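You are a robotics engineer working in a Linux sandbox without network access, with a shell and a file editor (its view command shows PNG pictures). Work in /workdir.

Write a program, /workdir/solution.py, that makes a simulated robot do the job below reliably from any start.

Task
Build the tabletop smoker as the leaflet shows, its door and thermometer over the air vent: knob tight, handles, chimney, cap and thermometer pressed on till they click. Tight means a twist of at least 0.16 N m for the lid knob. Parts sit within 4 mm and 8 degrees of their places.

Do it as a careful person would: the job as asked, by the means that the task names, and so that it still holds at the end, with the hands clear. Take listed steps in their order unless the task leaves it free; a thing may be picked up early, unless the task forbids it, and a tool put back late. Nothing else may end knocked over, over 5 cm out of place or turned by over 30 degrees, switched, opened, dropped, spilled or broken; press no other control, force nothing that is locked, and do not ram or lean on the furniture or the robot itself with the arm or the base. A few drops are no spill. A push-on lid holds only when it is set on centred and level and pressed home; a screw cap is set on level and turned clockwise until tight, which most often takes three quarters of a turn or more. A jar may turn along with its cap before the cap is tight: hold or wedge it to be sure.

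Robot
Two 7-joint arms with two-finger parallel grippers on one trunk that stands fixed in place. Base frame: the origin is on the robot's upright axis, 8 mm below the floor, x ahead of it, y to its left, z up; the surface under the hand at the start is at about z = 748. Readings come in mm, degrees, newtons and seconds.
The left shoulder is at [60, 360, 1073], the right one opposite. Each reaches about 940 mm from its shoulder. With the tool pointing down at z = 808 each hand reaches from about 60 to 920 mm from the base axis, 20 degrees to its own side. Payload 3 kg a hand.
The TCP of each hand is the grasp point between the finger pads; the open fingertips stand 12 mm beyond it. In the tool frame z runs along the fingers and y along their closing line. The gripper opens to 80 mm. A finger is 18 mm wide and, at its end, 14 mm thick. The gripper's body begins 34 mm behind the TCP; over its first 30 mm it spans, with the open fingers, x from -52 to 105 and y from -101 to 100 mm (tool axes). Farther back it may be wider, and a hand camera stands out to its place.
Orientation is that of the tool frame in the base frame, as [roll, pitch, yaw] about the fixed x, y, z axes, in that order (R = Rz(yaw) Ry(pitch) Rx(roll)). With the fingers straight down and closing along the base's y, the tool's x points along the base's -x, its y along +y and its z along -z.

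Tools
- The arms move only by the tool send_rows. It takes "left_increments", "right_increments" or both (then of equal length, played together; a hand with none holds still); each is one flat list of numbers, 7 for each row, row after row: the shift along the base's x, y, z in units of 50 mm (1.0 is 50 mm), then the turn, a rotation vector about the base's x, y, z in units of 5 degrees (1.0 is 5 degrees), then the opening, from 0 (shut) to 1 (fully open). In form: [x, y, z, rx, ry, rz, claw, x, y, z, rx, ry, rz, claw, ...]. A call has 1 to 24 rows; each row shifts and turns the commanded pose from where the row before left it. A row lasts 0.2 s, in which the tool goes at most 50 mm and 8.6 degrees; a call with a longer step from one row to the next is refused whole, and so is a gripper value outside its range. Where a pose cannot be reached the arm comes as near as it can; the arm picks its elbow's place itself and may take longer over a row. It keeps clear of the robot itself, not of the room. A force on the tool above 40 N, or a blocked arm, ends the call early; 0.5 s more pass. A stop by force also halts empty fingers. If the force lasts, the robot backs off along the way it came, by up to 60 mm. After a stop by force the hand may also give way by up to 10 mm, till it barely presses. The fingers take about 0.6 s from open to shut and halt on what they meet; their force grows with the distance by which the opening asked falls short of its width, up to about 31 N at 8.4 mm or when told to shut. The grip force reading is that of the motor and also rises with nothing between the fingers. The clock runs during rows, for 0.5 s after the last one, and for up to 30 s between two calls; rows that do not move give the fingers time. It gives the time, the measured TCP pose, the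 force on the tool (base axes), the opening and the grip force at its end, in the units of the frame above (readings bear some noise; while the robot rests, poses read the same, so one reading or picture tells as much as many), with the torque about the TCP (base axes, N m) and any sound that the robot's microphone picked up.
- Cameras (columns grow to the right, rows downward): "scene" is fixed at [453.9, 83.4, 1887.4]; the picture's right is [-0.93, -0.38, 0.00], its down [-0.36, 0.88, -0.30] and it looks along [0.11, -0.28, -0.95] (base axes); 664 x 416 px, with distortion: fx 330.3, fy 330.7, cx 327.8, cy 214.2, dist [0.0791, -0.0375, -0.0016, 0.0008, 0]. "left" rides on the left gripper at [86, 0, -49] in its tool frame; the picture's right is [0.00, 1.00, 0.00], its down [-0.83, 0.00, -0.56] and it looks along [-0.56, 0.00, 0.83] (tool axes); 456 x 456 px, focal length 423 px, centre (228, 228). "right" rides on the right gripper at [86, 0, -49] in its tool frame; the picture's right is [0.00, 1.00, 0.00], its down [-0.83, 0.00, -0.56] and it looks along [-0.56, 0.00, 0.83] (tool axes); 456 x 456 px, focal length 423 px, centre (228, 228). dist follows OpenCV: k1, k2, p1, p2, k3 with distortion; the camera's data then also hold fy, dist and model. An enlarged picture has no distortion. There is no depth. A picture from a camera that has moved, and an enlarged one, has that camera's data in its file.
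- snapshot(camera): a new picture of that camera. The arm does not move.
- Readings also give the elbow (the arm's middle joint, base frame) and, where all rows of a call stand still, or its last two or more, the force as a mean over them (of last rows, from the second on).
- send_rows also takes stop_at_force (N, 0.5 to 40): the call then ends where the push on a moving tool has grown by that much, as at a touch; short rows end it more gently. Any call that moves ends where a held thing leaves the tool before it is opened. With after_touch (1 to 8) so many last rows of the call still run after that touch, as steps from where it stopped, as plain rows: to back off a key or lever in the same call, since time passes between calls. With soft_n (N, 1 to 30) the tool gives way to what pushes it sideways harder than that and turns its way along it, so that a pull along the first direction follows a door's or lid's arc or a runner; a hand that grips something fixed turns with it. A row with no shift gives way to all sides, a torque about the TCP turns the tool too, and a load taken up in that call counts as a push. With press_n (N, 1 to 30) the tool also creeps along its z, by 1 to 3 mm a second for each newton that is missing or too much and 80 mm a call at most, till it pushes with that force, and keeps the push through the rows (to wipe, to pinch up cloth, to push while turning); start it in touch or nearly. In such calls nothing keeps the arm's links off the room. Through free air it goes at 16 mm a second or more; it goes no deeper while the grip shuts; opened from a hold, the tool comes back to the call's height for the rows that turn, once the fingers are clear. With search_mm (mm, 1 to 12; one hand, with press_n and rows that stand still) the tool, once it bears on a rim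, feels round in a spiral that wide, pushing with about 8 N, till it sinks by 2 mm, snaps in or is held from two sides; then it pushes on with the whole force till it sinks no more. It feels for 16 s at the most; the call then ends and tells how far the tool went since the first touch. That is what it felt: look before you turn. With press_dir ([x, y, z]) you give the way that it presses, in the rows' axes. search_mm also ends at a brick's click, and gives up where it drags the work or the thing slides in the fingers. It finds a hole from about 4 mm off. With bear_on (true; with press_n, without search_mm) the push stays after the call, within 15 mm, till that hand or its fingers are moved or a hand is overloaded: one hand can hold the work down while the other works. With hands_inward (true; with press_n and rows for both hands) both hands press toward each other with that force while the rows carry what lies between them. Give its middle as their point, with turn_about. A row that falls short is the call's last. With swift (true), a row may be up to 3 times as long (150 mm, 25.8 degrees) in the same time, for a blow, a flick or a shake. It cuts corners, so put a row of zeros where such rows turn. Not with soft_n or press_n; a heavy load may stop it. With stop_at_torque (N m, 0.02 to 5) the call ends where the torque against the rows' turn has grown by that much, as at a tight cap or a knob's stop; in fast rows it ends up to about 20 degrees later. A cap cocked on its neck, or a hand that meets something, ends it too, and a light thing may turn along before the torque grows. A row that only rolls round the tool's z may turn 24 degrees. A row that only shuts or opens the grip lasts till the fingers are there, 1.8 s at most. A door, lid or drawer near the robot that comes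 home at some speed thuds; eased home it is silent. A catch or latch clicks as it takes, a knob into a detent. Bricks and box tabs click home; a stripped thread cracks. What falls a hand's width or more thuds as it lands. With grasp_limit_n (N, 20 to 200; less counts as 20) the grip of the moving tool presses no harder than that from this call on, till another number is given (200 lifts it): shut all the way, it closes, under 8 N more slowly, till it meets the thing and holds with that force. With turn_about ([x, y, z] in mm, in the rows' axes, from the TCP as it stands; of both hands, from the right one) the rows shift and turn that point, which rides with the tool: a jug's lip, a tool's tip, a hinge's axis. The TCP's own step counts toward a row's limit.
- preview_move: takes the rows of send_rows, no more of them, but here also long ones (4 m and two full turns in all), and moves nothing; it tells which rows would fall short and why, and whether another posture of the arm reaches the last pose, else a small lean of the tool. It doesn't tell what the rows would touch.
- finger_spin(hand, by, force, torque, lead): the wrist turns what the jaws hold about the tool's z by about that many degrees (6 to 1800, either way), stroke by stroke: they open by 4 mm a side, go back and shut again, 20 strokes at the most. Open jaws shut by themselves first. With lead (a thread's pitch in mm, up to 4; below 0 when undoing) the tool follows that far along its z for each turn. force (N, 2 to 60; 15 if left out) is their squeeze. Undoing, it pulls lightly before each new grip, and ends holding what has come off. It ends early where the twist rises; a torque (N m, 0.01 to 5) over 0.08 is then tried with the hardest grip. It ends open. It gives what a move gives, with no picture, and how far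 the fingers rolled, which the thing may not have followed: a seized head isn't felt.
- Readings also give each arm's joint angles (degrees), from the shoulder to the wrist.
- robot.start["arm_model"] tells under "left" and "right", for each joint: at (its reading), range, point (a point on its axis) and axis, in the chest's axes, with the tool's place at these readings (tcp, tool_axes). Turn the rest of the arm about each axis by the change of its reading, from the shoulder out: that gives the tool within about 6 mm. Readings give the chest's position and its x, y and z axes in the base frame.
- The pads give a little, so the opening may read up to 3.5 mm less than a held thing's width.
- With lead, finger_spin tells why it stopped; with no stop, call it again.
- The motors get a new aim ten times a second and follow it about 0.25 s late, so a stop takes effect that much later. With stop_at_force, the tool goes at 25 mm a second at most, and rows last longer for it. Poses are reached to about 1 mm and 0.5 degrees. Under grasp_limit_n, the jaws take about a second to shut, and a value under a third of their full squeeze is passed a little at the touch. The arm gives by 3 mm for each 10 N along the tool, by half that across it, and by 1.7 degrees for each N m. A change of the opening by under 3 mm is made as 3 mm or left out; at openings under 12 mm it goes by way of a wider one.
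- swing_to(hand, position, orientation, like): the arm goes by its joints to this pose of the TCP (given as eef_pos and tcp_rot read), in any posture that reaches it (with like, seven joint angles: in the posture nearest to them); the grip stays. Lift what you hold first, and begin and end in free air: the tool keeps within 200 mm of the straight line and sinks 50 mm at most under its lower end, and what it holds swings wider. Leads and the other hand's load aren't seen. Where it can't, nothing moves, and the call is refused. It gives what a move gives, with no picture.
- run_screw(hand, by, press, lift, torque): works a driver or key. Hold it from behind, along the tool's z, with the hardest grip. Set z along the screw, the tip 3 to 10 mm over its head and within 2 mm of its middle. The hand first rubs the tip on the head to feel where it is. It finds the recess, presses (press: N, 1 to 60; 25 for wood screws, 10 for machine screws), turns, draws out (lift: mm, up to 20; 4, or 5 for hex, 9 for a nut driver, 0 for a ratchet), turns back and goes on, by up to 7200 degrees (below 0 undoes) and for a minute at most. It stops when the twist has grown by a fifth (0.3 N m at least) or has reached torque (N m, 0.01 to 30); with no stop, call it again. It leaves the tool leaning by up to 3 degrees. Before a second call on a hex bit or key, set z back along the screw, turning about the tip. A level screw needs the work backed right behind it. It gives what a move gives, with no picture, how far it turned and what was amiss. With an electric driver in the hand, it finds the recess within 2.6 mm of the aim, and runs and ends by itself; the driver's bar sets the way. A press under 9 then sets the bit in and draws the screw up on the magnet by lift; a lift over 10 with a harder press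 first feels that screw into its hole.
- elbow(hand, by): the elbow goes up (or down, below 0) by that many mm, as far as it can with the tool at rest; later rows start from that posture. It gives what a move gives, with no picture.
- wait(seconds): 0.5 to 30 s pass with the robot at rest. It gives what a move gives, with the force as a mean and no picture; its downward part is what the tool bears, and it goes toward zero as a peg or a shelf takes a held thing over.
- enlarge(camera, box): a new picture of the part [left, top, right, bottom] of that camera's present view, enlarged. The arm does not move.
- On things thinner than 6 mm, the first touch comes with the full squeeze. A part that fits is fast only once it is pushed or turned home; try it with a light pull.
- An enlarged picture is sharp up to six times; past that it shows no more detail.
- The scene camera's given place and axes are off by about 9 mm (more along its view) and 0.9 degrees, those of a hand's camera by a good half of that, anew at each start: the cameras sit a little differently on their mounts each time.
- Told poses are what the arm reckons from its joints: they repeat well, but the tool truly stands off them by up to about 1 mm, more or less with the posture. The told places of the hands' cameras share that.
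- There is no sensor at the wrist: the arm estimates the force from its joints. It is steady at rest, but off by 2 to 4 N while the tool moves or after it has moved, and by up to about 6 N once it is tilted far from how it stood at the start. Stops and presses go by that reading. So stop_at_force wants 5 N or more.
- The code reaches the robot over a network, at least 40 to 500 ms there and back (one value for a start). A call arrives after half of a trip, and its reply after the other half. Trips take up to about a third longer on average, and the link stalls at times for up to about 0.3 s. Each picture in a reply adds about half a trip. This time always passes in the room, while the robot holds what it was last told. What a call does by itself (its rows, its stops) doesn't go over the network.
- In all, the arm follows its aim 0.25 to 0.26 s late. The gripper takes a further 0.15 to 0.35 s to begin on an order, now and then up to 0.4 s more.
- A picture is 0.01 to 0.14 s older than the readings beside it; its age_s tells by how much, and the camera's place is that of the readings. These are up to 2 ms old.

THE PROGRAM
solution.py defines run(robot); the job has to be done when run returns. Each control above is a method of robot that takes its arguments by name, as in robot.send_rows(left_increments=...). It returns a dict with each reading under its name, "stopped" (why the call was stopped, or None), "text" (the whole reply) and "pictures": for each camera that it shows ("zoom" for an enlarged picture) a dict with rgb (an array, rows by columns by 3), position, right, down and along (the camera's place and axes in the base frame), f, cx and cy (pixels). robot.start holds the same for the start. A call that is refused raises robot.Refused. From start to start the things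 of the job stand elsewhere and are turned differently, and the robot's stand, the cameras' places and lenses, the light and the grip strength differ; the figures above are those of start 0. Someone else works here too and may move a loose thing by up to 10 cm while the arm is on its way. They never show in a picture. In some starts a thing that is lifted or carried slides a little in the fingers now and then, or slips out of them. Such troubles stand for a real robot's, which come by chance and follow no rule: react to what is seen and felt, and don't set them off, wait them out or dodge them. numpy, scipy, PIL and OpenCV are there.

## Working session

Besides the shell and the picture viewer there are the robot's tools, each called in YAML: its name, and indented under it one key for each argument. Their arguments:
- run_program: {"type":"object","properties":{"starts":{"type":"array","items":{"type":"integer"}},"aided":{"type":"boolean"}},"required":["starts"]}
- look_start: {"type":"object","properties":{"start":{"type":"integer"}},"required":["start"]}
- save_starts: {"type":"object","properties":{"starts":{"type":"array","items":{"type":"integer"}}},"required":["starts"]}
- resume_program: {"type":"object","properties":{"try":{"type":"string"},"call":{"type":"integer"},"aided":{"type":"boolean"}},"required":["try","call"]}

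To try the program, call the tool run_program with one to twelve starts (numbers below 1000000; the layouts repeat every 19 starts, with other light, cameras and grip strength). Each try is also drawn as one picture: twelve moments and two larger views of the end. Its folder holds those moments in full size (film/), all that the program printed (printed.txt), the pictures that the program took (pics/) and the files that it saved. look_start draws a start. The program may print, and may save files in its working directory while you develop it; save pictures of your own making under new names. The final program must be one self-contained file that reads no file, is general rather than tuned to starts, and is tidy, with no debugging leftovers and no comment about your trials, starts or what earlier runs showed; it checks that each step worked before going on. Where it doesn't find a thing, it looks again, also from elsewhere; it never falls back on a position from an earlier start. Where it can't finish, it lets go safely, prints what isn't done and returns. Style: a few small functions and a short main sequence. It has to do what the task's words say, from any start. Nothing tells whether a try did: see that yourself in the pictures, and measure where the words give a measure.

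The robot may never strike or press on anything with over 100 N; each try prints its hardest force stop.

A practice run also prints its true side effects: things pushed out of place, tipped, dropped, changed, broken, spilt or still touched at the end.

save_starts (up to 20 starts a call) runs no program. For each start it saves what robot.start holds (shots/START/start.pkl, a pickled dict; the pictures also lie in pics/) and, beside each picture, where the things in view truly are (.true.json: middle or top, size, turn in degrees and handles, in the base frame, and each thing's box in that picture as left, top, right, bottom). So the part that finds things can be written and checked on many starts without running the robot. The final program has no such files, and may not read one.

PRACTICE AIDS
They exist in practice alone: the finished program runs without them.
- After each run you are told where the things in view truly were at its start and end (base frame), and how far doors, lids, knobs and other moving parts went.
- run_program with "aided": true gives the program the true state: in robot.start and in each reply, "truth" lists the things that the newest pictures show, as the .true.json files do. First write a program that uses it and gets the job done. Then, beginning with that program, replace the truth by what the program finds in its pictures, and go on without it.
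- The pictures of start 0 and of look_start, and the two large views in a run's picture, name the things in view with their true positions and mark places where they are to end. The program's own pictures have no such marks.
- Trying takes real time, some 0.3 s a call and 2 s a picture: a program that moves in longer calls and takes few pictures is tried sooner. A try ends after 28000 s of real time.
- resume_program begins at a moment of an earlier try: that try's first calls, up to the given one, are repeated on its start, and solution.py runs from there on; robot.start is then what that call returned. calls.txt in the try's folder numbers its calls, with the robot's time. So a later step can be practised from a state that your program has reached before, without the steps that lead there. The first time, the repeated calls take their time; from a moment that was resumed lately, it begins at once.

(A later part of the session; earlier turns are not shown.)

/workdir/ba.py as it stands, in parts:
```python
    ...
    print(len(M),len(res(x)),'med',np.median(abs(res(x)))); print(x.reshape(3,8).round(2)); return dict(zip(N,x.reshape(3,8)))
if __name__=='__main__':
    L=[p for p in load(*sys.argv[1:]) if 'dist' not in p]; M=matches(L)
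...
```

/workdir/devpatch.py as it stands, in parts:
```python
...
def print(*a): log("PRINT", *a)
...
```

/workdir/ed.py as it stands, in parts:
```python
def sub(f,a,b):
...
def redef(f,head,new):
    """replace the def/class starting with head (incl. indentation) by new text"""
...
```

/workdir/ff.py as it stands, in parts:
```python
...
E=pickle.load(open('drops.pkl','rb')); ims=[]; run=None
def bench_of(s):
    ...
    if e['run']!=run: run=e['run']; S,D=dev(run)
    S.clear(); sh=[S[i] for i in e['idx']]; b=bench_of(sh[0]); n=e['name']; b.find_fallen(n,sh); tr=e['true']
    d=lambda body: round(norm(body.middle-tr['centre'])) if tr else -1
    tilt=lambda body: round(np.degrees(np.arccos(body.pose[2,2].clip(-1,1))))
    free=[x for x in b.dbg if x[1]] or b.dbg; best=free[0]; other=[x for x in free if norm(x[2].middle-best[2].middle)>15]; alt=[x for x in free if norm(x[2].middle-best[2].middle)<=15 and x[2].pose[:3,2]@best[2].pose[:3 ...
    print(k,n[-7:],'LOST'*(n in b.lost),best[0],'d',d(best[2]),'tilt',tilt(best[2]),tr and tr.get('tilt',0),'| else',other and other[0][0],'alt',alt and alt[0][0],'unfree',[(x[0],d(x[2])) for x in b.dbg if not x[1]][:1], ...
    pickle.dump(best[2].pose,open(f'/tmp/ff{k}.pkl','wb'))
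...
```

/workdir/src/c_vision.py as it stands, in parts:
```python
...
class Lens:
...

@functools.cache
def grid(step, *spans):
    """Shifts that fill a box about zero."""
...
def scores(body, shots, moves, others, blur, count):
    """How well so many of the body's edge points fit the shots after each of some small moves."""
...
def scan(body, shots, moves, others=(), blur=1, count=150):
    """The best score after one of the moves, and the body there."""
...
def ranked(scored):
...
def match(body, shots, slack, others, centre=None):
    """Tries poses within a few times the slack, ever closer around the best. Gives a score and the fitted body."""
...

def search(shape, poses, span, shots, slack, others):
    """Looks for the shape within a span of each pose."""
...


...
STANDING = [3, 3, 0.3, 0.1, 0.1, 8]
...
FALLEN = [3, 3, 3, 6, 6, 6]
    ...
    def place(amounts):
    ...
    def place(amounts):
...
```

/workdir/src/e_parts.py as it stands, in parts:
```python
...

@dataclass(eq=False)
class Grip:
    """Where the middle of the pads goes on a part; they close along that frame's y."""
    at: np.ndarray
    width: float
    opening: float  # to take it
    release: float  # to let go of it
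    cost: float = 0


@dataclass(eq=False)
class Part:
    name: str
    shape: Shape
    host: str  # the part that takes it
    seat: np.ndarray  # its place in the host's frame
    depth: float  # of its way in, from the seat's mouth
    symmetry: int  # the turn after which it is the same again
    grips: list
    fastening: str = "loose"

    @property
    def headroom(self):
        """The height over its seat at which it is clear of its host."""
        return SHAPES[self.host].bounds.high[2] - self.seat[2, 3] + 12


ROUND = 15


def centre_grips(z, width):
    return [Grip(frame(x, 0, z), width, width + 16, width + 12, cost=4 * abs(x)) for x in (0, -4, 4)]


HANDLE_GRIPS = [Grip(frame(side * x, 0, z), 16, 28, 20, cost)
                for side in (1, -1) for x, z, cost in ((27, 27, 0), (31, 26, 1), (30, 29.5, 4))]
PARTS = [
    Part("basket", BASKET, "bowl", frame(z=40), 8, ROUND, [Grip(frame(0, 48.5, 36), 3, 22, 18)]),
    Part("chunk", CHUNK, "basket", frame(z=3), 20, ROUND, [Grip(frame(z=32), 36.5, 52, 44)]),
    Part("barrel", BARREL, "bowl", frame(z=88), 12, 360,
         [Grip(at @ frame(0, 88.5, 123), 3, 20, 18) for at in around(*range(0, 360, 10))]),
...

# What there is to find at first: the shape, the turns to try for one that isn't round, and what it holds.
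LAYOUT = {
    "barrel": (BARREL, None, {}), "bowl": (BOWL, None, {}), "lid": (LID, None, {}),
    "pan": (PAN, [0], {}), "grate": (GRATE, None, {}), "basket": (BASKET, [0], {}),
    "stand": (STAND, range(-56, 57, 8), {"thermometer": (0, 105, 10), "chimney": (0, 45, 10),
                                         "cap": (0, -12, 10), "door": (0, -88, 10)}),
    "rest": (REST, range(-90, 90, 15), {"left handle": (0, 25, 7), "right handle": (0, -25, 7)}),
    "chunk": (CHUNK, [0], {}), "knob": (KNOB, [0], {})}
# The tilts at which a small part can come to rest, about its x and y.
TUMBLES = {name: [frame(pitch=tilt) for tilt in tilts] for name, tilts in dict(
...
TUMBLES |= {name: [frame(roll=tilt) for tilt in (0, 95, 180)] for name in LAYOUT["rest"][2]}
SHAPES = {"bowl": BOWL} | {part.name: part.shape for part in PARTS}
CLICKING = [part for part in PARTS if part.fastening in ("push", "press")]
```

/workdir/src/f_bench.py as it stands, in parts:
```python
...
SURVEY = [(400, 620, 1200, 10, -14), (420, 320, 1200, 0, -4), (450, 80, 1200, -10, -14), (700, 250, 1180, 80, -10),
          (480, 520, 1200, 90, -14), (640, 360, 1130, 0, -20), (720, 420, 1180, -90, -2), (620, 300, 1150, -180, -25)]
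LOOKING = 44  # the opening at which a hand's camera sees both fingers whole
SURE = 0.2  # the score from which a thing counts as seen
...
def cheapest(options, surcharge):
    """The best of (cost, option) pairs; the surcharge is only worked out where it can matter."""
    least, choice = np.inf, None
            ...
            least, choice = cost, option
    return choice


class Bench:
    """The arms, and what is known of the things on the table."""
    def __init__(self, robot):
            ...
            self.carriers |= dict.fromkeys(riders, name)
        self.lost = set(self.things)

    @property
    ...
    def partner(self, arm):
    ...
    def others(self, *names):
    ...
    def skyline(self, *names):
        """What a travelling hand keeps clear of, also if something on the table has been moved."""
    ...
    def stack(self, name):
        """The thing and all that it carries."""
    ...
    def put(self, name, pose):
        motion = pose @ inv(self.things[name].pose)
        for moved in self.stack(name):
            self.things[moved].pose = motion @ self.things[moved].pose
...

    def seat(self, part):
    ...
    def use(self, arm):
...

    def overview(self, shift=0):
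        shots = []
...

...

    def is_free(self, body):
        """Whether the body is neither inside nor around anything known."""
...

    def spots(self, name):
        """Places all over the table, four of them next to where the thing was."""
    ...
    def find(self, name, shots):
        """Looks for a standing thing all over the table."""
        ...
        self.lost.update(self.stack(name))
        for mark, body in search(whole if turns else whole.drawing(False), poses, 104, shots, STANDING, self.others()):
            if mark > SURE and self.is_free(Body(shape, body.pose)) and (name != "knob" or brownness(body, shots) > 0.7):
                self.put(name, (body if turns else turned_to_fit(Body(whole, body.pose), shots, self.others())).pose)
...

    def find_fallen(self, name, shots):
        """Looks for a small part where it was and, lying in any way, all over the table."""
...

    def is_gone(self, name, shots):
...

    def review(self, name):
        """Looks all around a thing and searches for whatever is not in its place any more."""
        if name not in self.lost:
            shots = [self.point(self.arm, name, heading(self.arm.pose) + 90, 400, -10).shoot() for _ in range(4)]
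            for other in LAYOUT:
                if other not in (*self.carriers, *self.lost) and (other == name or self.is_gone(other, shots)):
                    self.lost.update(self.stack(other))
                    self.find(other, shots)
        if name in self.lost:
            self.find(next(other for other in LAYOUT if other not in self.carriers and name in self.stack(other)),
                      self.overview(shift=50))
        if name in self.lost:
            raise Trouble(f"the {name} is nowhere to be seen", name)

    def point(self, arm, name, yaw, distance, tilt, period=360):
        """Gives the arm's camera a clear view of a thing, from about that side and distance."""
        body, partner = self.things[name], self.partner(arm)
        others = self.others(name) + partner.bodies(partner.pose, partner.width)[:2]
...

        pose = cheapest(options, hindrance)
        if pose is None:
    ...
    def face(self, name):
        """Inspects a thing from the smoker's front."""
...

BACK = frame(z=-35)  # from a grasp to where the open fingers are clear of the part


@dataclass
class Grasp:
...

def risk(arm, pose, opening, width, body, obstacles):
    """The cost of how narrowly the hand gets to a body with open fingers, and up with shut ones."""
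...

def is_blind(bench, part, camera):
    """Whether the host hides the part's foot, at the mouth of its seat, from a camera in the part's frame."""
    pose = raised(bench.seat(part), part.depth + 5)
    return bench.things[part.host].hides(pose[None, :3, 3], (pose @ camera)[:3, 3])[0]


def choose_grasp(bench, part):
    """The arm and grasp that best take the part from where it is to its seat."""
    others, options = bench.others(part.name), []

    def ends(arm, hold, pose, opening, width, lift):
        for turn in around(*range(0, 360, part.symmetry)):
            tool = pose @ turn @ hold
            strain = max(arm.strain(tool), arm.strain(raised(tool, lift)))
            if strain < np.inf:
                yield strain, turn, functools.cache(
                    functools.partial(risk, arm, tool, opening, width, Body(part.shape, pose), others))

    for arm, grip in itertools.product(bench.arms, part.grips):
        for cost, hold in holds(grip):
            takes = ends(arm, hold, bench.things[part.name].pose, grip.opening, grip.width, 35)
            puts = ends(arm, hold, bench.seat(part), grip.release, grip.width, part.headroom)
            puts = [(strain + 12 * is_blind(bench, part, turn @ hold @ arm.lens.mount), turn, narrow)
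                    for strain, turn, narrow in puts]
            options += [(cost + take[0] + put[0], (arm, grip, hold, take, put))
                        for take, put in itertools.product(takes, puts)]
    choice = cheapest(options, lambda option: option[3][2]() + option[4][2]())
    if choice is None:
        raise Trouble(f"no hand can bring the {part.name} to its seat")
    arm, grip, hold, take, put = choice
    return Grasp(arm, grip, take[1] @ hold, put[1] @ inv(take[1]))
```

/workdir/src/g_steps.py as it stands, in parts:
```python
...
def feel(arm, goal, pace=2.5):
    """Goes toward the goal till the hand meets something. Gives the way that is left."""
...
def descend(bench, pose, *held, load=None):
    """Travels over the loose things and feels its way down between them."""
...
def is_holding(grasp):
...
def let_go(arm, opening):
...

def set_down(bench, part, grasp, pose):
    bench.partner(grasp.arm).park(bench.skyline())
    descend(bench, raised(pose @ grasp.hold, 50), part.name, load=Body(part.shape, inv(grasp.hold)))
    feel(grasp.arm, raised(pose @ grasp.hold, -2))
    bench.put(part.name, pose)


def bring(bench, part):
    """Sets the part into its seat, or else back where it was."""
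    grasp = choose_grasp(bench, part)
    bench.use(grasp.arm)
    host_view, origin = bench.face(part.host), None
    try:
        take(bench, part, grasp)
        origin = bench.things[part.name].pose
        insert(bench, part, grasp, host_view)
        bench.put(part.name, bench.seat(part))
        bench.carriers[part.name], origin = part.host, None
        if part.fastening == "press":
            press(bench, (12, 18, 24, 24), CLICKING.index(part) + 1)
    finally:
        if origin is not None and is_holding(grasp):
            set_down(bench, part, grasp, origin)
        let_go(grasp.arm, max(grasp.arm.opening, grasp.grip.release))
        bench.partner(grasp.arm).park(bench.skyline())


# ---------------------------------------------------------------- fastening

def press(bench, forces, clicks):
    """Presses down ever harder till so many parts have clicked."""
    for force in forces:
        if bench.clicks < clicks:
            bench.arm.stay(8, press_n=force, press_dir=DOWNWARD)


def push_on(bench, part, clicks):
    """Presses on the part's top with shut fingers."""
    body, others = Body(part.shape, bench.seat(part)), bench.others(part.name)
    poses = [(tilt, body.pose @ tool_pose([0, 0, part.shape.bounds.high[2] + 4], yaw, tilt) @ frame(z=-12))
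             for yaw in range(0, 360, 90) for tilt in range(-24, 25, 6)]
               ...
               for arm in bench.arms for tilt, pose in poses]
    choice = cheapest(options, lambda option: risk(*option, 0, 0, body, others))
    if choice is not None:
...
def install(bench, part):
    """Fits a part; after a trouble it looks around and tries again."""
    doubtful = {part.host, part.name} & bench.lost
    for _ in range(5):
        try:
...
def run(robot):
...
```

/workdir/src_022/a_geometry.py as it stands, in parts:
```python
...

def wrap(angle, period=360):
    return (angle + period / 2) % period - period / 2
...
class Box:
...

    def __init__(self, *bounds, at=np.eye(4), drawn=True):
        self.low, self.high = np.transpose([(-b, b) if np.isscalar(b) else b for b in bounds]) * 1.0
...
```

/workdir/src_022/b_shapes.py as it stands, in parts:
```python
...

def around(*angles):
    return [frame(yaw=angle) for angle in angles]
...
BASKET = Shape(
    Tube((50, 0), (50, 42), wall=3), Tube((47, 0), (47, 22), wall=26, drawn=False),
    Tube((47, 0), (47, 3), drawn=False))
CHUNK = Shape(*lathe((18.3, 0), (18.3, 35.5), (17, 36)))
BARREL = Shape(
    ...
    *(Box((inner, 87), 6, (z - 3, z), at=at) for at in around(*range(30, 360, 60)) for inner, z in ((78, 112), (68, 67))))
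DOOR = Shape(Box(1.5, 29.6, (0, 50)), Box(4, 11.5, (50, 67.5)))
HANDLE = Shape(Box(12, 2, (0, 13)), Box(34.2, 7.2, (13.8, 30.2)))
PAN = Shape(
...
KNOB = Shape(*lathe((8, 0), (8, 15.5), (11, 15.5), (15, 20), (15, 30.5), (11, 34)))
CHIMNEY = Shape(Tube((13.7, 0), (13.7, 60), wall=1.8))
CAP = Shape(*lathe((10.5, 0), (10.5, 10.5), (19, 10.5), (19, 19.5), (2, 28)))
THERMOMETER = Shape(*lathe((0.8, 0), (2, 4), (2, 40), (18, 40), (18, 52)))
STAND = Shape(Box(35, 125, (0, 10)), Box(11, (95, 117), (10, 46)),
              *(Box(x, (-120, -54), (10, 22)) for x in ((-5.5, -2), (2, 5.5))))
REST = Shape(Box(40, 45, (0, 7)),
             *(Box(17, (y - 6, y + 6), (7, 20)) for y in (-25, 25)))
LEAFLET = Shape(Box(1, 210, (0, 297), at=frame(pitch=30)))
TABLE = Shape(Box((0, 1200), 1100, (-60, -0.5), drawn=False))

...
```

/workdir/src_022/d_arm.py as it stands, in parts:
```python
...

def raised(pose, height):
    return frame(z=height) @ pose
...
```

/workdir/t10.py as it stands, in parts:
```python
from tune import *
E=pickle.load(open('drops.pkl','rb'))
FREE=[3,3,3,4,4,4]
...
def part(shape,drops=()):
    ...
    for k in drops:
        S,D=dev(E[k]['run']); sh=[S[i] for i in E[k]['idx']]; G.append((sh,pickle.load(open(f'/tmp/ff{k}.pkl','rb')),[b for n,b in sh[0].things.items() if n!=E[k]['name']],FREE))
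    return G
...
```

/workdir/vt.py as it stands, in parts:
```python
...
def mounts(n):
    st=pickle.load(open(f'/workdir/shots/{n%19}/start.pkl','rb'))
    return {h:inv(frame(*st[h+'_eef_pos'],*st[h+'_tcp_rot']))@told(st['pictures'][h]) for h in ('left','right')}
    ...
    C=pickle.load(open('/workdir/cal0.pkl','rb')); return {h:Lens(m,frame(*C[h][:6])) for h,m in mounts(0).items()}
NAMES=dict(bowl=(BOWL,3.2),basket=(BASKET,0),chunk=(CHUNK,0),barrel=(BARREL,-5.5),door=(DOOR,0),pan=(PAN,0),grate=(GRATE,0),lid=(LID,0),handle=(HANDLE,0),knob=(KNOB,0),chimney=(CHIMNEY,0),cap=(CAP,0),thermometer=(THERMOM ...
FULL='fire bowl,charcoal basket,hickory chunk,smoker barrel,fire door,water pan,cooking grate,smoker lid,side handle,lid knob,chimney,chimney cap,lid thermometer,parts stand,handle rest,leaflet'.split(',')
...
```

```bash
cd /workdir && export OMP_NUM_THREADS=1 OPENBLAS_NUM_THREADS=1 && python3 - <<'E'
from ed import *
sub('b','''STAND = Shape(Box(35, 125, (0, 10)), Box(11, (95, 117), (10, 46)),
              *(Box(x, (-120, -54), (10, 22)) for x in ((-5.5, -2), (2, 5.5))))
REST = Shape(Box(40, 45, (0, 7)),
             *(Box(17, (y - 6, y + 6), (7, 20)) for y in (-25, 25)))
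LEAFLET = Shape(Box(1, 210, (0, 297), at=frame(pitch=30)))
''','''STAND = Shape(
    Box(34.8, 124.6, (0, 10)), Box(15, (90, 120), (10, 46.5), drawn=True), Tube((10, 10), (10, 22), at=frame(y=45)),
    *(Box(x, (-120, -56), (10, 24)) for x in ((-7, -2.3), (2.3, 7))))
REST = Shape(
    Box(40, 45, (0, 7)), *(Box(19.7, y, (7, 21), at=at) for y in ((18, 22.3), (27.7, 32)) for at in around(0, 180)))
'''.replace(", drawn=True",""))
sub('b','Tube((50, 0), (50, 42), wall=3)','Tube((49.3, 0), (50, 41.7), wall=3)')
sub('b','Shape(*lathe((18.3, 0), (18.3, 35.5), (17, 36)))','Shape(Tube((18.3, 0), (18.3, 36)))')
sub('b','Box(1.5, 29.6, (0, 50)), Box(4, 11.5, (50, 67.5))','Box(1.3, 29.8, (0, 50)), Box(3.9, 11.7, (50, 67.5))')
sub('b','Box(12, 2, (0, 13)), Box(34.2, 7.2, (13.8, 30.2))','Box(12.3, 2.1, (0, 13)), Box(34, 7.2, (14, 30))')
sub('b','Tube((13.7, 0), (13.7, 60), wall=1.8)','Tube((14, 0), (14, 60), wall=1.9)')
sub('b','(10.5, 0), (10.5, 10.5), (19, 10.5), (19, 19.5), (2, 28)','(9, 0), (11, 10.5), (19, 10.5), (19, 19.5), (1, 28.5)')
sub('b','(0.8, 0), (2, 4), (2, 40), (18, 40), (18, 52)','(0.8, 0), (1.8, 3), (1.8, 41.9), (18, 41.9), (18, 52)')
sub('vt.py','NAMES=dict(','LEAFLET = Shape(Box(1, 210, (0, 297), at=frame(pitch=30)))\nNAMES=dict(')
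s=open('src/e_parts.py').read()
a=s.index('# The tilts at which'); b=s.index('SHAPES = ')
s=s[:a]+s[b:]
a=s.index('@dataclass(eq=False)\nclass Part'); b=s.index('# What there is to find')
s=s[:a]+'''@dataclass(eq=False)
class Part:
    name: str
    shape: Shape
    host: str  # the part that takes it
    seat: np.ndarray  # its place in the host's frame
    depth: float  # of its way in, from the seat's mouth
    symmetry: int  # the turn after which it is the same again
    grips: list
    fastening: str = "loose"
    tumbles: tuple = ()  # the tilts at which a small part comes to rest after a fall

    @property
    def headroom(self):
        """The height over its seat at which it is clear of its host."""
        return SHAPES[self.host].bounds.high[2] - self.seat[2, 3] + 12

    def resting(self, tilt):
        """Its pose on a level top when it has tipped so far, over its flatter side."""
        depth, width, _ = self.shape.bounds.high
        pose = frame(roll=tilt) @ frame(yaw=90 * (width > 2 * depth)) @ frame(*-self.shape.middle)
        return raised(pose, -apply(pose, self.shape.wire)[:, 2].min())


ROUND = 15


def centre_grips(z, width, cost=0):
    return [Grip(frame(x, 0, z), width, width + 16, width + 12, cost + 4 * abs(x)) for x in (0, 4)]


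DOOR_GRIPS = [Grip(frame(x, 0, z), 24, 38, 32, cost) for x, z, cost in ((-5, 62, 0), (-5, 66, 3), (-9, 60, 20))]
HANDLE_GRIPS = [Grip(frame(x, 0, z), 16, 28, 20, cost) for x, z, cost in ((27, 27, 0), (31, 26, 1), (30, 29.5, 4))]
HANDLE_GRIPS += [Grip(frame(0, y, z, yaw=90), 69, 80, 77, cost=25) for y, z in ((0, 25), (3, 22), (6, 22), (0, 16))]
PARTS = [
    Part("basket", BASKET, "bowl", frame(z=40), 8, ROUND, [Grip(frame(0, 48.5, 36), 3, 22, 18)]),
    Part("chunk", CHUNK, "basket", frame(z=3), 20, ROUND,
         [Grip(frame(z=z), 36.5, 52, 44, cost) for z, cost in ((32, 0), (36, 10))], tumbles=(0, 90)),
    Part("barrel", BARREL, "bowl", frame(z=88), 12, 360,
         [Grip(at @ frame(0, 88.5, 123), 3, 20, 18) for at in around(*range(0, 360, 10))]),
    Part("door", DOOR, "barrel", frame(-97, 0, 24), 47, 180, DOOR_GRIPS, tumbles=(95,)),
    Part("left handle", HANDLE, "barrel", frame(0, 113, 92.5), 13, 180, HANDLE_GRIPS, "push", (0, 95, 180)),
    Part("right handle", HANDLE, "barrel", frame(0, -113, 92.5), 13, 180, HANDLE_GRIPS, "push", (0, 95, 180)),
    Part("pan", PAN, "barrel", frame(z=39), 45, ROUND,
         [Grip(frame(z=z), 18, 36, 30, cost) for z, cost in ((61, 0), (65, 5))]),
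    Part("grate", GRATE, "barrel", frame(z=112), 20, 180,
         [Grip(frame(z=18, yaw=90), 4, 22, 18), Grip(frame(z=19), 34, 48, 44, cost=6)]),
    Part("lid", LID, "barrel", frame(z=124), 8, 360,
         [Grip(at @ frame(z=70), 6, 22, 18) for at in around(*range(0, 180, 15))]),
    Part("knob", KNOB, "lid", frame(z=56), 14, ROUND, centre_grips(25, 30) + centre_grips(20, 30, cost=20),
         "screw", (0, 80, 180)),
    Part("chimney", CHIMNEY, "lid", frame(45, 0, 56), 12, ROUND, centre_grips(49, 27.5), "press", (0, 90)),
    Part("cap", CAP, "chimney", frame(z=50), 10, ROUND, centre_grips(18, 38) + centre_grips(12, 38, cost=20),
         "press", (0, 51, 90, 153)),
    Part("thermometer", THERMOMETER, "lid", frame(-46, 0, 28), 40, ROUND,
         centre_grips(48, 36) + centre_grips(38.5, 36, cost=20), "press", (72, 90, 180))]

'''+s[b:]
open('src/e_parts.py','w').write(s)

redef('f','def is_free','''
    def stands_apart(self, body):
        return all(norm((body.pose - other.pose)[:2, 3]) > 0.8 * sum(b.shape.bounds.high[:2].min() for b in (body, other))
                   for other in self.others()[:-1])

    def has_room(self, body):
        """Whether the body is neither sunk into something known nor the same as it."""
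        return all(clearance([body], [other], 0) > -3.5
                   and (other.shape is not body.shape or norm(body.middle - other.middle) > 10)
                   for other in self.others()[:-1])
''')
sub('f','self.is_free(Body(shape, body.pose))','self.stands_apart(Body(shape, body.pose))')
redef('f','def find_fallen','''
    def find_fallen(self, part, shots):
        """Looks for a small part where it was, in its seat and, lying in any way, all over the table."""
        self.carriers.pop(part.name, None)
        self.lost.update(self.stack(part.name))
        poses = [spot @ frame(z=3, yaw=yaw) @ part.resting(tilt) for spot in self.spots(part.name) for tilt in part.tumbles
                 for yaw in range(0, 360 if tilt % 180 else part.symmetry, ROUND)]
        found = search(part.shape, poses, 104, shots, FALLEN, self.others())
        found += [match(Body(part.shape, pose), shots, FALLEN, self.others())
                  for pose in (self.things[part.name].pose, self.seat(part))]
        self.dbg = [(round(float(mark), 2), self.has_room(body), body) for mark, body in ranked(found)]
        for mark, body in ranked(found):
            if mark > SURE and self.has_room(body):
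                return self.put(part.name, body.pose)
''')
sub('f','''        motion = pose @ inv(self.things[name].pose)
''','''        sunk = self.table - apply(pose, self.things[name].shape.wire)[:, 2].min()
        motion = raised(pose, max(0, sunk - 1)) @ inv(self.things[name].pose)
''')
sub('ff.py',"b.find_fallen(n,sh)","[b.things.setdefault(p.name,Body(p.shape,np.eye(4))) for p in PARTS]; b.find_fallen(next(p for p in PARTS if p.name==n),sh)")
sub('ff.py',"S.clear(); sh=[S[i] for i in e['idx']]; b=bench_of(sh[0]); n=e['name'];","""S.clear(); sh=[S[i] for i in e['idx']]; b=bench_of(sh[0]); n=e['name']
    for j in range(k):
        if E[j]['run']==run: b.things[E[j]['name']]=Body(SHAPES[E[j]['name']],pickle.load(open(f'/tmp/ff{j}.pkl','rb')))
   """)
sub('ff.py',"    print(k,n[-7:]","    if n in b.lost or not tr or d(best[2])>3 or abs(tilt(best[2])-tr.get('tilt',0))>4 or other and other[0][0]>best[0]-.08: print(k,n[-7:]")
E
(python3 ff.py "range(0,31)" > /tmp/a.txt 2>&1 &  python3 ff.py "range(31,62)" > /tmp/b.txt 2>&1; wait); cat /tmp/a.txt /tmp/b.txt | head -c 6000
```

```text
8 chunk LOST 0.08 d 798 tilt 93 90 | else 0.08 alt 0.08 unfree [(0.22, 862)] 4s
9 door  0.33 d 2 tilt 7 7 | else 0.26 alt [] unfree [(0.26, 38)] 5s
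10  handle LOST 0.11 d 378 tilt 98 101 | else 0.1 alt [] unfree [(0.3, 116)] 5s
11  handle  0.36 d 123 tilt 102 20 | else 0.29 alt [] unfree [(0.23, 136)] 7s
12 chimney LOST 0.19 d 7 tilt 88 90 | else 0.12 alt 0.19 unfree [(0.22, 135)] 5s
14 mometer  0.47 d 3 tilt 175 180 | else [] alt [] unfree [(0.29, 266)] 7s
18  handle  0.31 d 3 tilt 8 0 | else 0.25 alt 0.21 unfree [(0.34, 28)] 6s
23 chunk  0.51 d 4 tilt 0 0 | else 0.14 alt 0.25 unfree [] 4s
25  handle  0.36 d 1 tilt 5 0 | else 0.16 alt [] unfree [(0.36, 50)] 7s
26  handle  0.32 d -1 tilt 179 None | else 0.13 alt 0.23 unfree [(0.34, -1)] 6s
27 knob  0.43 d -1 tilt 1 None | else 0.11 alt 0.32 unfree [] 5s
28 chimney LOST 0.1 d -1 tilt 82 None | else 0.09 alt [] unfree [(0.26, -1)] 5s
29 cap  0.48 d -1 tilt 1 None | else 0.0 alt [] unfree [] 12s
30 mometer  0.36 d -1 tilt 91 None | else [] alt [] unfree [(0.25, -1)] 8s
36 chimney  0.35 d 792 tilt 2 90 | else 0.13 alt [] unfree [] 5s
41  handle  0.38 d 1 tilt 8 0 | else 0.13 alt [] unfree [(0.35, 50)] 6s
42  handle  0.34 d 2 tilt 82 90 | else 0.19 alt [] unfree [(0.28, 29)] 6s
48  handle LOST 0.15 d 304 tilt 177 110 | else 0.12 alt 0.07 unfree [(0.31, 33)] 6s
49  handle  0.42 d 2 tilt 89 90 | else 0.35 alt 0.29 unfree [] 7s
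51 chimney LOST 0.16 d 807 tilt 86 90 | else 0.06 alt [] unfree [(0.29, 808)] 5s
53 mometer  0.25 d 8 tilt 88 80 | else 0.2 alt [] unfree [(0.24, 9)] 8s
54 chunk  0.51 d 4 tilt 0 0 | else 0.07 alt 0.24 unfree [] 4s
56  handle  0.33 d -1 tilt 178 None | else 0.2 alt [] unfree [(0.34, -1)] 6s
57  handle  0.36 d -1 tilt 8 None | else 0.15 alt [] unfree [(0.31, -1)] 6s
58 knob  0.55 d -1 tilt 0 None | else 0.39 alt [] unfree [(0.26, -1)] 6s
59 chimney  0.28 d -1 tilt 88 None | else 0.08 alt 0.28 unfree [(0.29, -1)] 5s
60 cap  0.48 d -1 tilt 1 None | else 0.1 alt [] unfree [] 13s
61 mometer  0.49 d -1 tilt 179 None | else 0.21 alt [] unfree [(0.22, -1)] 8s
```

```bash
cd /workdir && export OMP_NUM_THREADS=1 OPENBLAS_NUM_THREADS=1 && python3 - <<'E'
from ed import *
redef('c','def search','''
def shortlist(scored, count):
    """The best bodies, no more than a quarter of them at one place."""
    kept = []
    for _, body in ranked(scored):
        if len(kept) < count and sum(norm(body.middle - other.middle) < 25 for other in kept) < count / 4:
            kept.append(body)
    return kept


def search(shape, poses, shots, slack, others):
    """Looks for the shape within 100 mm of each pose. Gives scores and bodies."""
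    rough = (scan(Body(shape, pose), shots, grid(4, 104, 104), others, blur=3, count=90) for pose in poses)
    finer = (scan(body, shots, grid(2, 14, 14), others, blur=2, count=90) for body in shortlist(rough, 60))
    return [match(body, shots, slack, others) for body in shortlist(finer, 12)]
''')
sub('f','''in search(whole if turns else whole.drawing(False), poses, 104, shots, STANDING, self.others()):''','''in ranked(search(whole if turns else whole.drawing(False), poses, shots, STANDING, self.others())):''')
sub('f','search(part.shape, poses, 104, shots','search(part.shape, poses, shots')
E
git -C /workdir status >/dev/null 2>&1; grep -n "rough = " src_022/c_vision.py
(python3 ff.py "[10,11,12,17,18,5]" x > /tmp/a.txt 2>&1 &  python3 ff.py "[36,42,43,48,49,53]" > /tmp/b.txt 2>&1; wait); cat /tmp/a.txt /tmp/b.txt | head -c 6000
```

```text
162:    rough = ranked(scan(Body(shape, pose), shots, grid(4, span, span), others, blur=3, count=90) for pose in poses)
259:    pairs, rough = common_spots(shots, table), [lens.error for lens in lenses]
10  handle  0.21 d 279 tilt 92 101 | else 0.18 alt [] unfree [(0.3, 116)] 6s
11  handle  0.36 d 123 tilt 102 20 | else 0.29 alt 0.2 unfree [(0.3, 188)] 8s
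12 chimney LOST 0.19 d 12 tilt 88 90 | else 0.14 alt 0.19 unfree [(0.22, 135)] 6s
18  handle  0.31 d 3 tilt 8 0 | else 0.17 alt [] unfree [(0.34, 28)] 7s
36 chimney  0.35 d 792 tilt 2 90 | else 0.13 alt [] unfree [(0.05, 784)] 5s
42  handle  0.34 d 2 tilt 82 90 | else 0.19 alt [] unfree [(0.28, 29)] 7s
53 mometer  0.25 d 8 tilt 88 80 | else 0.2 alt [] unfree [(0.24, 9)] 9s
```

View /workdir/pics/a.png

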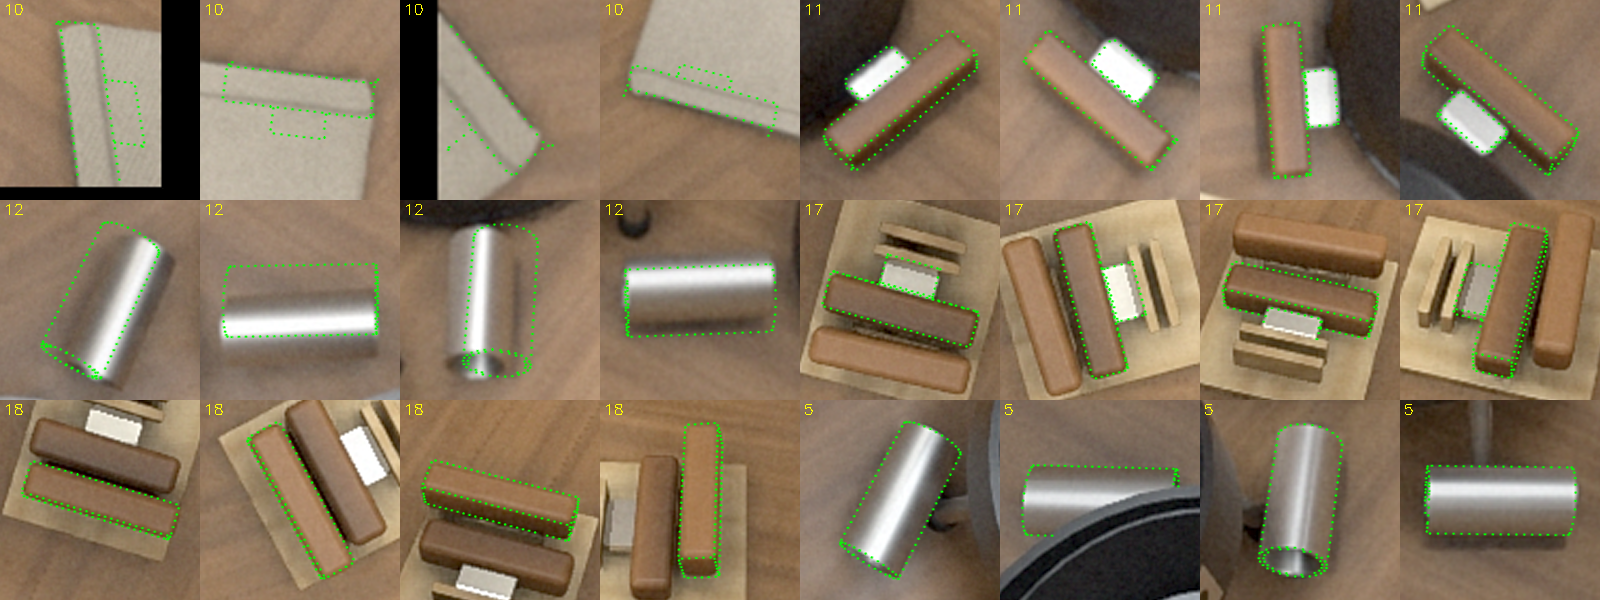

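```bash
cd /workdir && export OMP_NUM_THREADS=1 OPENBLAS_NUM_THREADS=1 && python3 - <<'E'
from ed import *
redef('c','def search','''
def search(shape, poses, shots, slack, others):
    """Looks for the shape within 100 mm of each pose. Gives scores and bodies."""
    cells, rough = grid(68, 68, 68)[:, None] @ grid(4, 32, 32), []
    for pose in poses:
        marks = scores(Body(shape, pose), shots, np.concatenate(cells), (), blur=3, count=90).reshape(len(cells), -1)
        rough += [(own.max(), Body(shape, cell[own.argmax()] @ pose)) for cell, own in zip(cells, marks)]
    finer = (scan(body, shots, grid(2, 14, 14), others, blur=2, count=90) for body in shortlist(rough, 80))
    return [match(body, shots, slack, others) for body in shortlist(finer, 12)]
''')
redef('f','def overview','''
    def overview(self):
        """Shots of the whole table, each time from somewhat other places."""
        shots, shift = [], next(self.shifts)
        for arm in (self.arm, self.partner(self.arm)):
            self.use(arm)
            arm.opening = LOOKING
            for x, y, z, yaw, tilt in SURVEY:
                arm.travel(tool_pose([x + shift, (y + shift) * arm.side, z], yaw * arm.side, tilt), self.skyline())
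                shots.append(arm.shoot())
        return shots
''')
sub('f','''        self.lost = set(self.things)
''','''        self.lost, self.vacated, self.shifts = set(self.things), [], itertools.cycle((0, 50, -25, 25))
''')
redef('f','def review','''
    def review(self, name):
        """Looks all around a thing and over the table, and searches for whatever is not in its place."""
        shots = []
        with contextlib.suppress(Trouble):
            while len(shots) < 4 and name not in self.lost:
                shots.append(self.point(self.arm, name, heading(self.arm.pose) + 90, 400, -10).shoot())
        shots += self.overview()
        for other in LAYOUT:
            if other not in self.carriers and (other in (name, *self.lost) or self.is_gone(other, shots)):
                self.find(other, shots)
        for part in PARTS:
            if part.name == name and part.tumbles:
                self.find_fallen(part, shots)
        if name in self.lost:
            raise Trouble(f"the {name} is nowhere to be seen", name)
''')
s=open('src/f_bench.py').read()
a=s.index('@dataclass\nclass Grasp'); b=s.index('def risk')
s=s[:a]+'''MOST_LEAN = 55


@dataclass
class Grasp:
    arm: Arm
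    grip: Grip
    hold: np.ndarray  # the tool's pose in the part's frame
    turn: np.ndarray  # of the part at its goal
    cost: float


'''+s[b:]
s=s.replace("clear of the part\n\n\nMOST_LEAN","clear of the part\nMOST_LEAN")
a=s.index('def is_blind')
s=s[:a]+'''def is_blind(bench, part, camera):
    """Whether the host hides the part's foot, at the mouth of its seat, from a camera in the part's frame."""
    pose = raised(bench.seat(part), part.depth + 5)
    return bench.things[part.host].hides(pose[None, :3, 3], (pose @ camera)[:3, 3])[0]


def ways_to_hold(bench, part, pose, grasp, opening, lift):
    """For each equal turn of the part in which the arm can hold it so: the effort, the turn and a risk to work out."""
    for turn in around(*range(0, 360, part.symmetry)):
        tool = pose @ turn @ grasp.hold
        if lean(tool) < MOST_LEAN:
            effort = lean(tool) / 8 + max(grasp.arm.strain(tool), grasp.arm.strain(raised(tool, lift)))
            effort += sum(8 for failed in bench.failures if norm(turn_of(inv(failed) @ tool)) < 30)
            if effort < np.inf:
                yield effort, turn, functools.cache(functools.partial(
                    risk, grasp.arm, tool, opening, grasp.grip.width, Body(part.shape, pose), bench.others(part.name)))


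def choose_grasp(bench, part, start, goal):
    """The arm and grasp that best take the part from one pose to another, if any do."""
    options = []
    for arm, grip, flip, tilt in itertools.product(bench.arms, part.grips, (0, 180), range(-180, 180, 6)):
        grasp = Grasp(arm, grip, grip.at @ tool_pose([0, 0, 0], flip, tilt) @ frame(z=-3), np.eye(4), grip.cost)
        takes = list(ways_to_hold(bench, part, start, grasp, grip.opening, 35))
        for put in ways_to_hold(bench, part, goal, grasp, grip.release, part.headroom) if takes else ():
            cost = grip.cost + put[0] + 12 * is_blind(bench, part, put[1] @ grasp.hold @ arm.lens.mount)
            options += [(cost + take[0], (grasp, take, put)) for take in takes]
    cost, choice = cheapest(options, lambda option: option[1][2]() + option[2][2]())
    if choice is None:
        return None
    grasp, take, put = choice
    return replace(grasp, hold=take[1] @ grasp.hold, turn=put[1] @ inv(take[1]), cost=cost)
'''
s=s.replace('''    """The best of (cost, option) pairs; the surcharge is only worked out where it can matter."""''','''    """The best of (cost, option) pairs after a surcharge, which is only worked out where it can matter."""''').replace("    return choice\n","    return least, choice\n").replace("pose = cheapest(options, hindrance)","pose = cheapest(options, hindrance)[1]")
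s=s.replace("self.lost, self.vacated, self.shifts = set(self.things), [], itertools.cycle((0, 50, -25, 25))","self.lost, self.shifts = set(self.things), itertools.cycle((0, 50, -25, 25))\n        self.vacated = []  # free places on the table\n        self.failures = []  # the tool's poses for grasps of the present part that came to nothing")
open('src/f_bench.py','w').write(s)
sub('g',"choice = cheapest(options, lambda option: risk(*option, 0, 0, body, others))","choice = cheapest(options, lambda option: risk(*option, 0, 0, body, others))[1]")
sub('b','def around(','@functools.cache\ndef around(')
sub('d','''def raised(''','''def lean(tool):
    return np.degrees(np.arccos(np.clip(-tool[2, 2], -1, 1)))


def raised(''')
sub('a','''def wrap(''','''def levelled(pose):
    """The pose, if it lies, rolled about its z till its x is level."""
    return pose @ frame(yaw=np.degrees(np.arctan2(-pose[2, 0], pose[2, 1])) * (abs(pose[2, 2]) < 0.9))


def wrap(''')
sub('f','''                return self.put(part.name, body.pose)''','''                return self.put(part.name, levelled(body.pose) if part.symmetry == ROUND else body.pose)''')
redef('g','def set_down','''
def set_down(bench, part, grasp, pose):
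    bench.partner(grasp.arm).park(bench.skyline())
    descend(bench, raised(pose @ grasp.hold, 50), part.name, load=Body(part.shape, inv(grasp.hold)))
    feel(grasp.arm, raised(pose @ grasp.hold, -2))
    bench.put(part.name, pose)


@contextlib.contextmanager
def holding(bench, part, grasp):
    """Has the part in the hand for a while; after a trouble it is set back where it was."""
    origin = None
    try:
        take(bench, part, grasp)
        origin = bench.things[part.name].pose
        yield
    except Trouble:
        if origin is not None and is_holding(grasp):
            bench.failures.append(origin @ grasp.hold)
            set_down(bench, part, grasp, origin)
        raise
    finally:
        let_go(grasp.arm, max(grasp.arm.opening, grasp.grip.release))
        bench.partner(grasp.arm).park(bench.skyline())


def lay_ready(bench, part):
    """Lays a fallen part on a free place, so that a hand can take it from there to its seat."""
    options = []
    for place, turn in itertools.product(bench.vacated if part.tumbles else (), around(*range(0, 360, 60))):
        pose = place @ turn @ part.resting(90)
        onward = choose_grasp(bench, part, pose, bench.seat(part))
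        grasp = onward and choose_grasp(bench, part, bench.things[part.name].pose, pose)
        if grasp:
            options.append((-grasp.cost - onward.cost, (grasp, pose @ grasp.turn)))
    if not options:
        raise Trouble(f"no hand can bring the {part.name} to its seat")
    grasp, pose = ranked(options)[0][1]
    bench.use(grasp.arm)
    with holding(bench, part, grasp):
        set_down(bench, part, grasp, pose)
''')
redef('g','def bring','''
def bring(bench, part):
    """Sets the part into its seat."""
    origin = bench.things[part.name].pose
    grasp = choose_grasp(bench, part, origin, bench.seat(part))
    if not grasp:
        lay_ready(bench, part)
        raise Trouble(f"the {part.name} had to be laid down anew")
    bench.use(grasp.arm)
    host_view = bench.face(part.host)
    with holding(bench, part, grasp):
        insert(bench, part, grasp, host_view)
        bench.put(part.name, bench.seat(part))
        if part.fastening == "press":
            press(bench, (12, 18, 24, 24), CLICKING.index(part) + 1)
    if not part.tumbles:
        bench.vacated.append(frame(*origin[:2, 3], bench.table))
''')
sub('g','''        bring(bench, part)
    if part in CLICKING:''','''        bring(bench, part)
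    bench.carriers[part.name] = part.host
    if part in CLICKING:''')
sub('g','''    doubtful = {part.host, part.name} & bench.lost
    for _ in range(5):''','''    doubtful, bench.failures = {part.host, part.name} & bench.lost, []
    for _ in range(7):''')
E
cat > pl.py <<'E'
"""planner on the drop dataset"""
from vt import *
E=pickle.load(open('drops.pkl','rb')); run=None
class R: pass
def bench_of(D,n,name):
    r=R(); r.start=pickle.load(open(f'shots/{n%19}/start.pkl','rb')); b=Bench(r); st=D['states']['chunk']
    b.things={k:Body(globals()[s],P) for k,(s,P) in st['things'].items()}; b.table=st['table']; b.lost=set(); b.carriers={}
    for p in PARTS:
        if p.name==name: return b,p
        if not p.tumbles: b.vacated.append(frame(*b.things[p.name].pose[:2,3],b.table))
        b.put(p.name,b.seat(p))
def tell(g,p,a,c): return f"{g.arm.name[0]} grip{p.grips.index(g.grip)} lean {lean(a@g.hold):.0f}/{lean(c@g.turn@g.hold):.0f} cost {g.cost:.0f}"
if __name__=='__main__':
  for k in eval(sys.argv[1]):
    e=E[k]; t=time.time(); P=pickle.load(open(f'/tmp/ff{k}.pkl','rb'))
    if P[2,2]>.9 or k in(8,10,28,51): continue
    if e['run']!=run: run=e['run']; S,D=dev(run)
    b,p=bench_of(D,int(run[9:]),e['name']); b.put(p.name,levelled(P) if p.symmetry==ROUND else P); P=b.things[p.name].pose
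    g=choose_grasp(b,p,P,b.seat(p)); out=g and tell(g,p,P,b.seat(p))
    if not g:
        O=[]
        for i,(place,turn) in enumerate(itertools.product(b.vacated,around(*range(0,360,60)))):
            Q=place@turn@p.resting(90); o=choose_grasp(b,p,Q,b.seat(p)); g=o and choose_grasp(b,p,P,Q)
            if o: O.append((o.cost+(g.cost if g else 999),f"via {i}: {g and tell(g,p,P,Q)} | {tell(o,p,Q,b.seat(p))}"))
        out=(len(O),min(O)[1]) if O else None
    print(k,p.name,f'tilt {np.degrees(np.arccos(P[2,2])):.0f}',out,f'{time.time()-t:.0f}s',flush=True)
E
(python3 pl.py "range(0,31)" > /tmp/a.txt 2>&1 &  python3 pl.py "range(31,62)" > /tmp/b.txt 2>&1; wait); cat /tmp/a.txt /tmp/b.txt | head -c 6000
```

```text
Still running in the background as job /tmp/bash_jobs.1000/2ceba75e634f (pid 6732).
```

```bash
cat /tmp/a.txt /tmp/b.txt | head -c 4000; kill -- -$(cat /tmp/bash_jobs.1000/2ceba75e634f/pid)
```

```text
0 chunk tilt 89 None 51s
5 chimney tilt 90 (16, 'via 19: None | l grip0 lean 36/54 cost 11') 161s
7 thermometer tilt 178 (23, 'via 14: None | r grip0 lean 36/54 cost 11') 282s
11 right handle tilt 102 (2, 'via 5: r grip5 lean 24/12 cost 34 | r grip5 lean 36/54 cost 39') 6s
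12 chimney tilt 88 r grip0 lean 46/42 cost 15 2s
34 right handle tilt 92 (3, 'via 4: None | r grip5 lean 36/54 cost 37') 10s
38 thermometer tilt 69 (21, 'via 19: None | l grip0 lean 36/54 cost 12') 351s
39 chunk tilt 89 None 44s
40 door tilt 97 r grip0 lean 43/54 cost 23 1s
42 right handle tilt 82 (2, 'via 4: None | r grip5 lean 36/54 cost 39') 9s
43 chimney tilt 90 (12, 'via 5: r grip0 lean 6/6 cost 2 | l grip0 lean 36/54 cost 12') 95s
```

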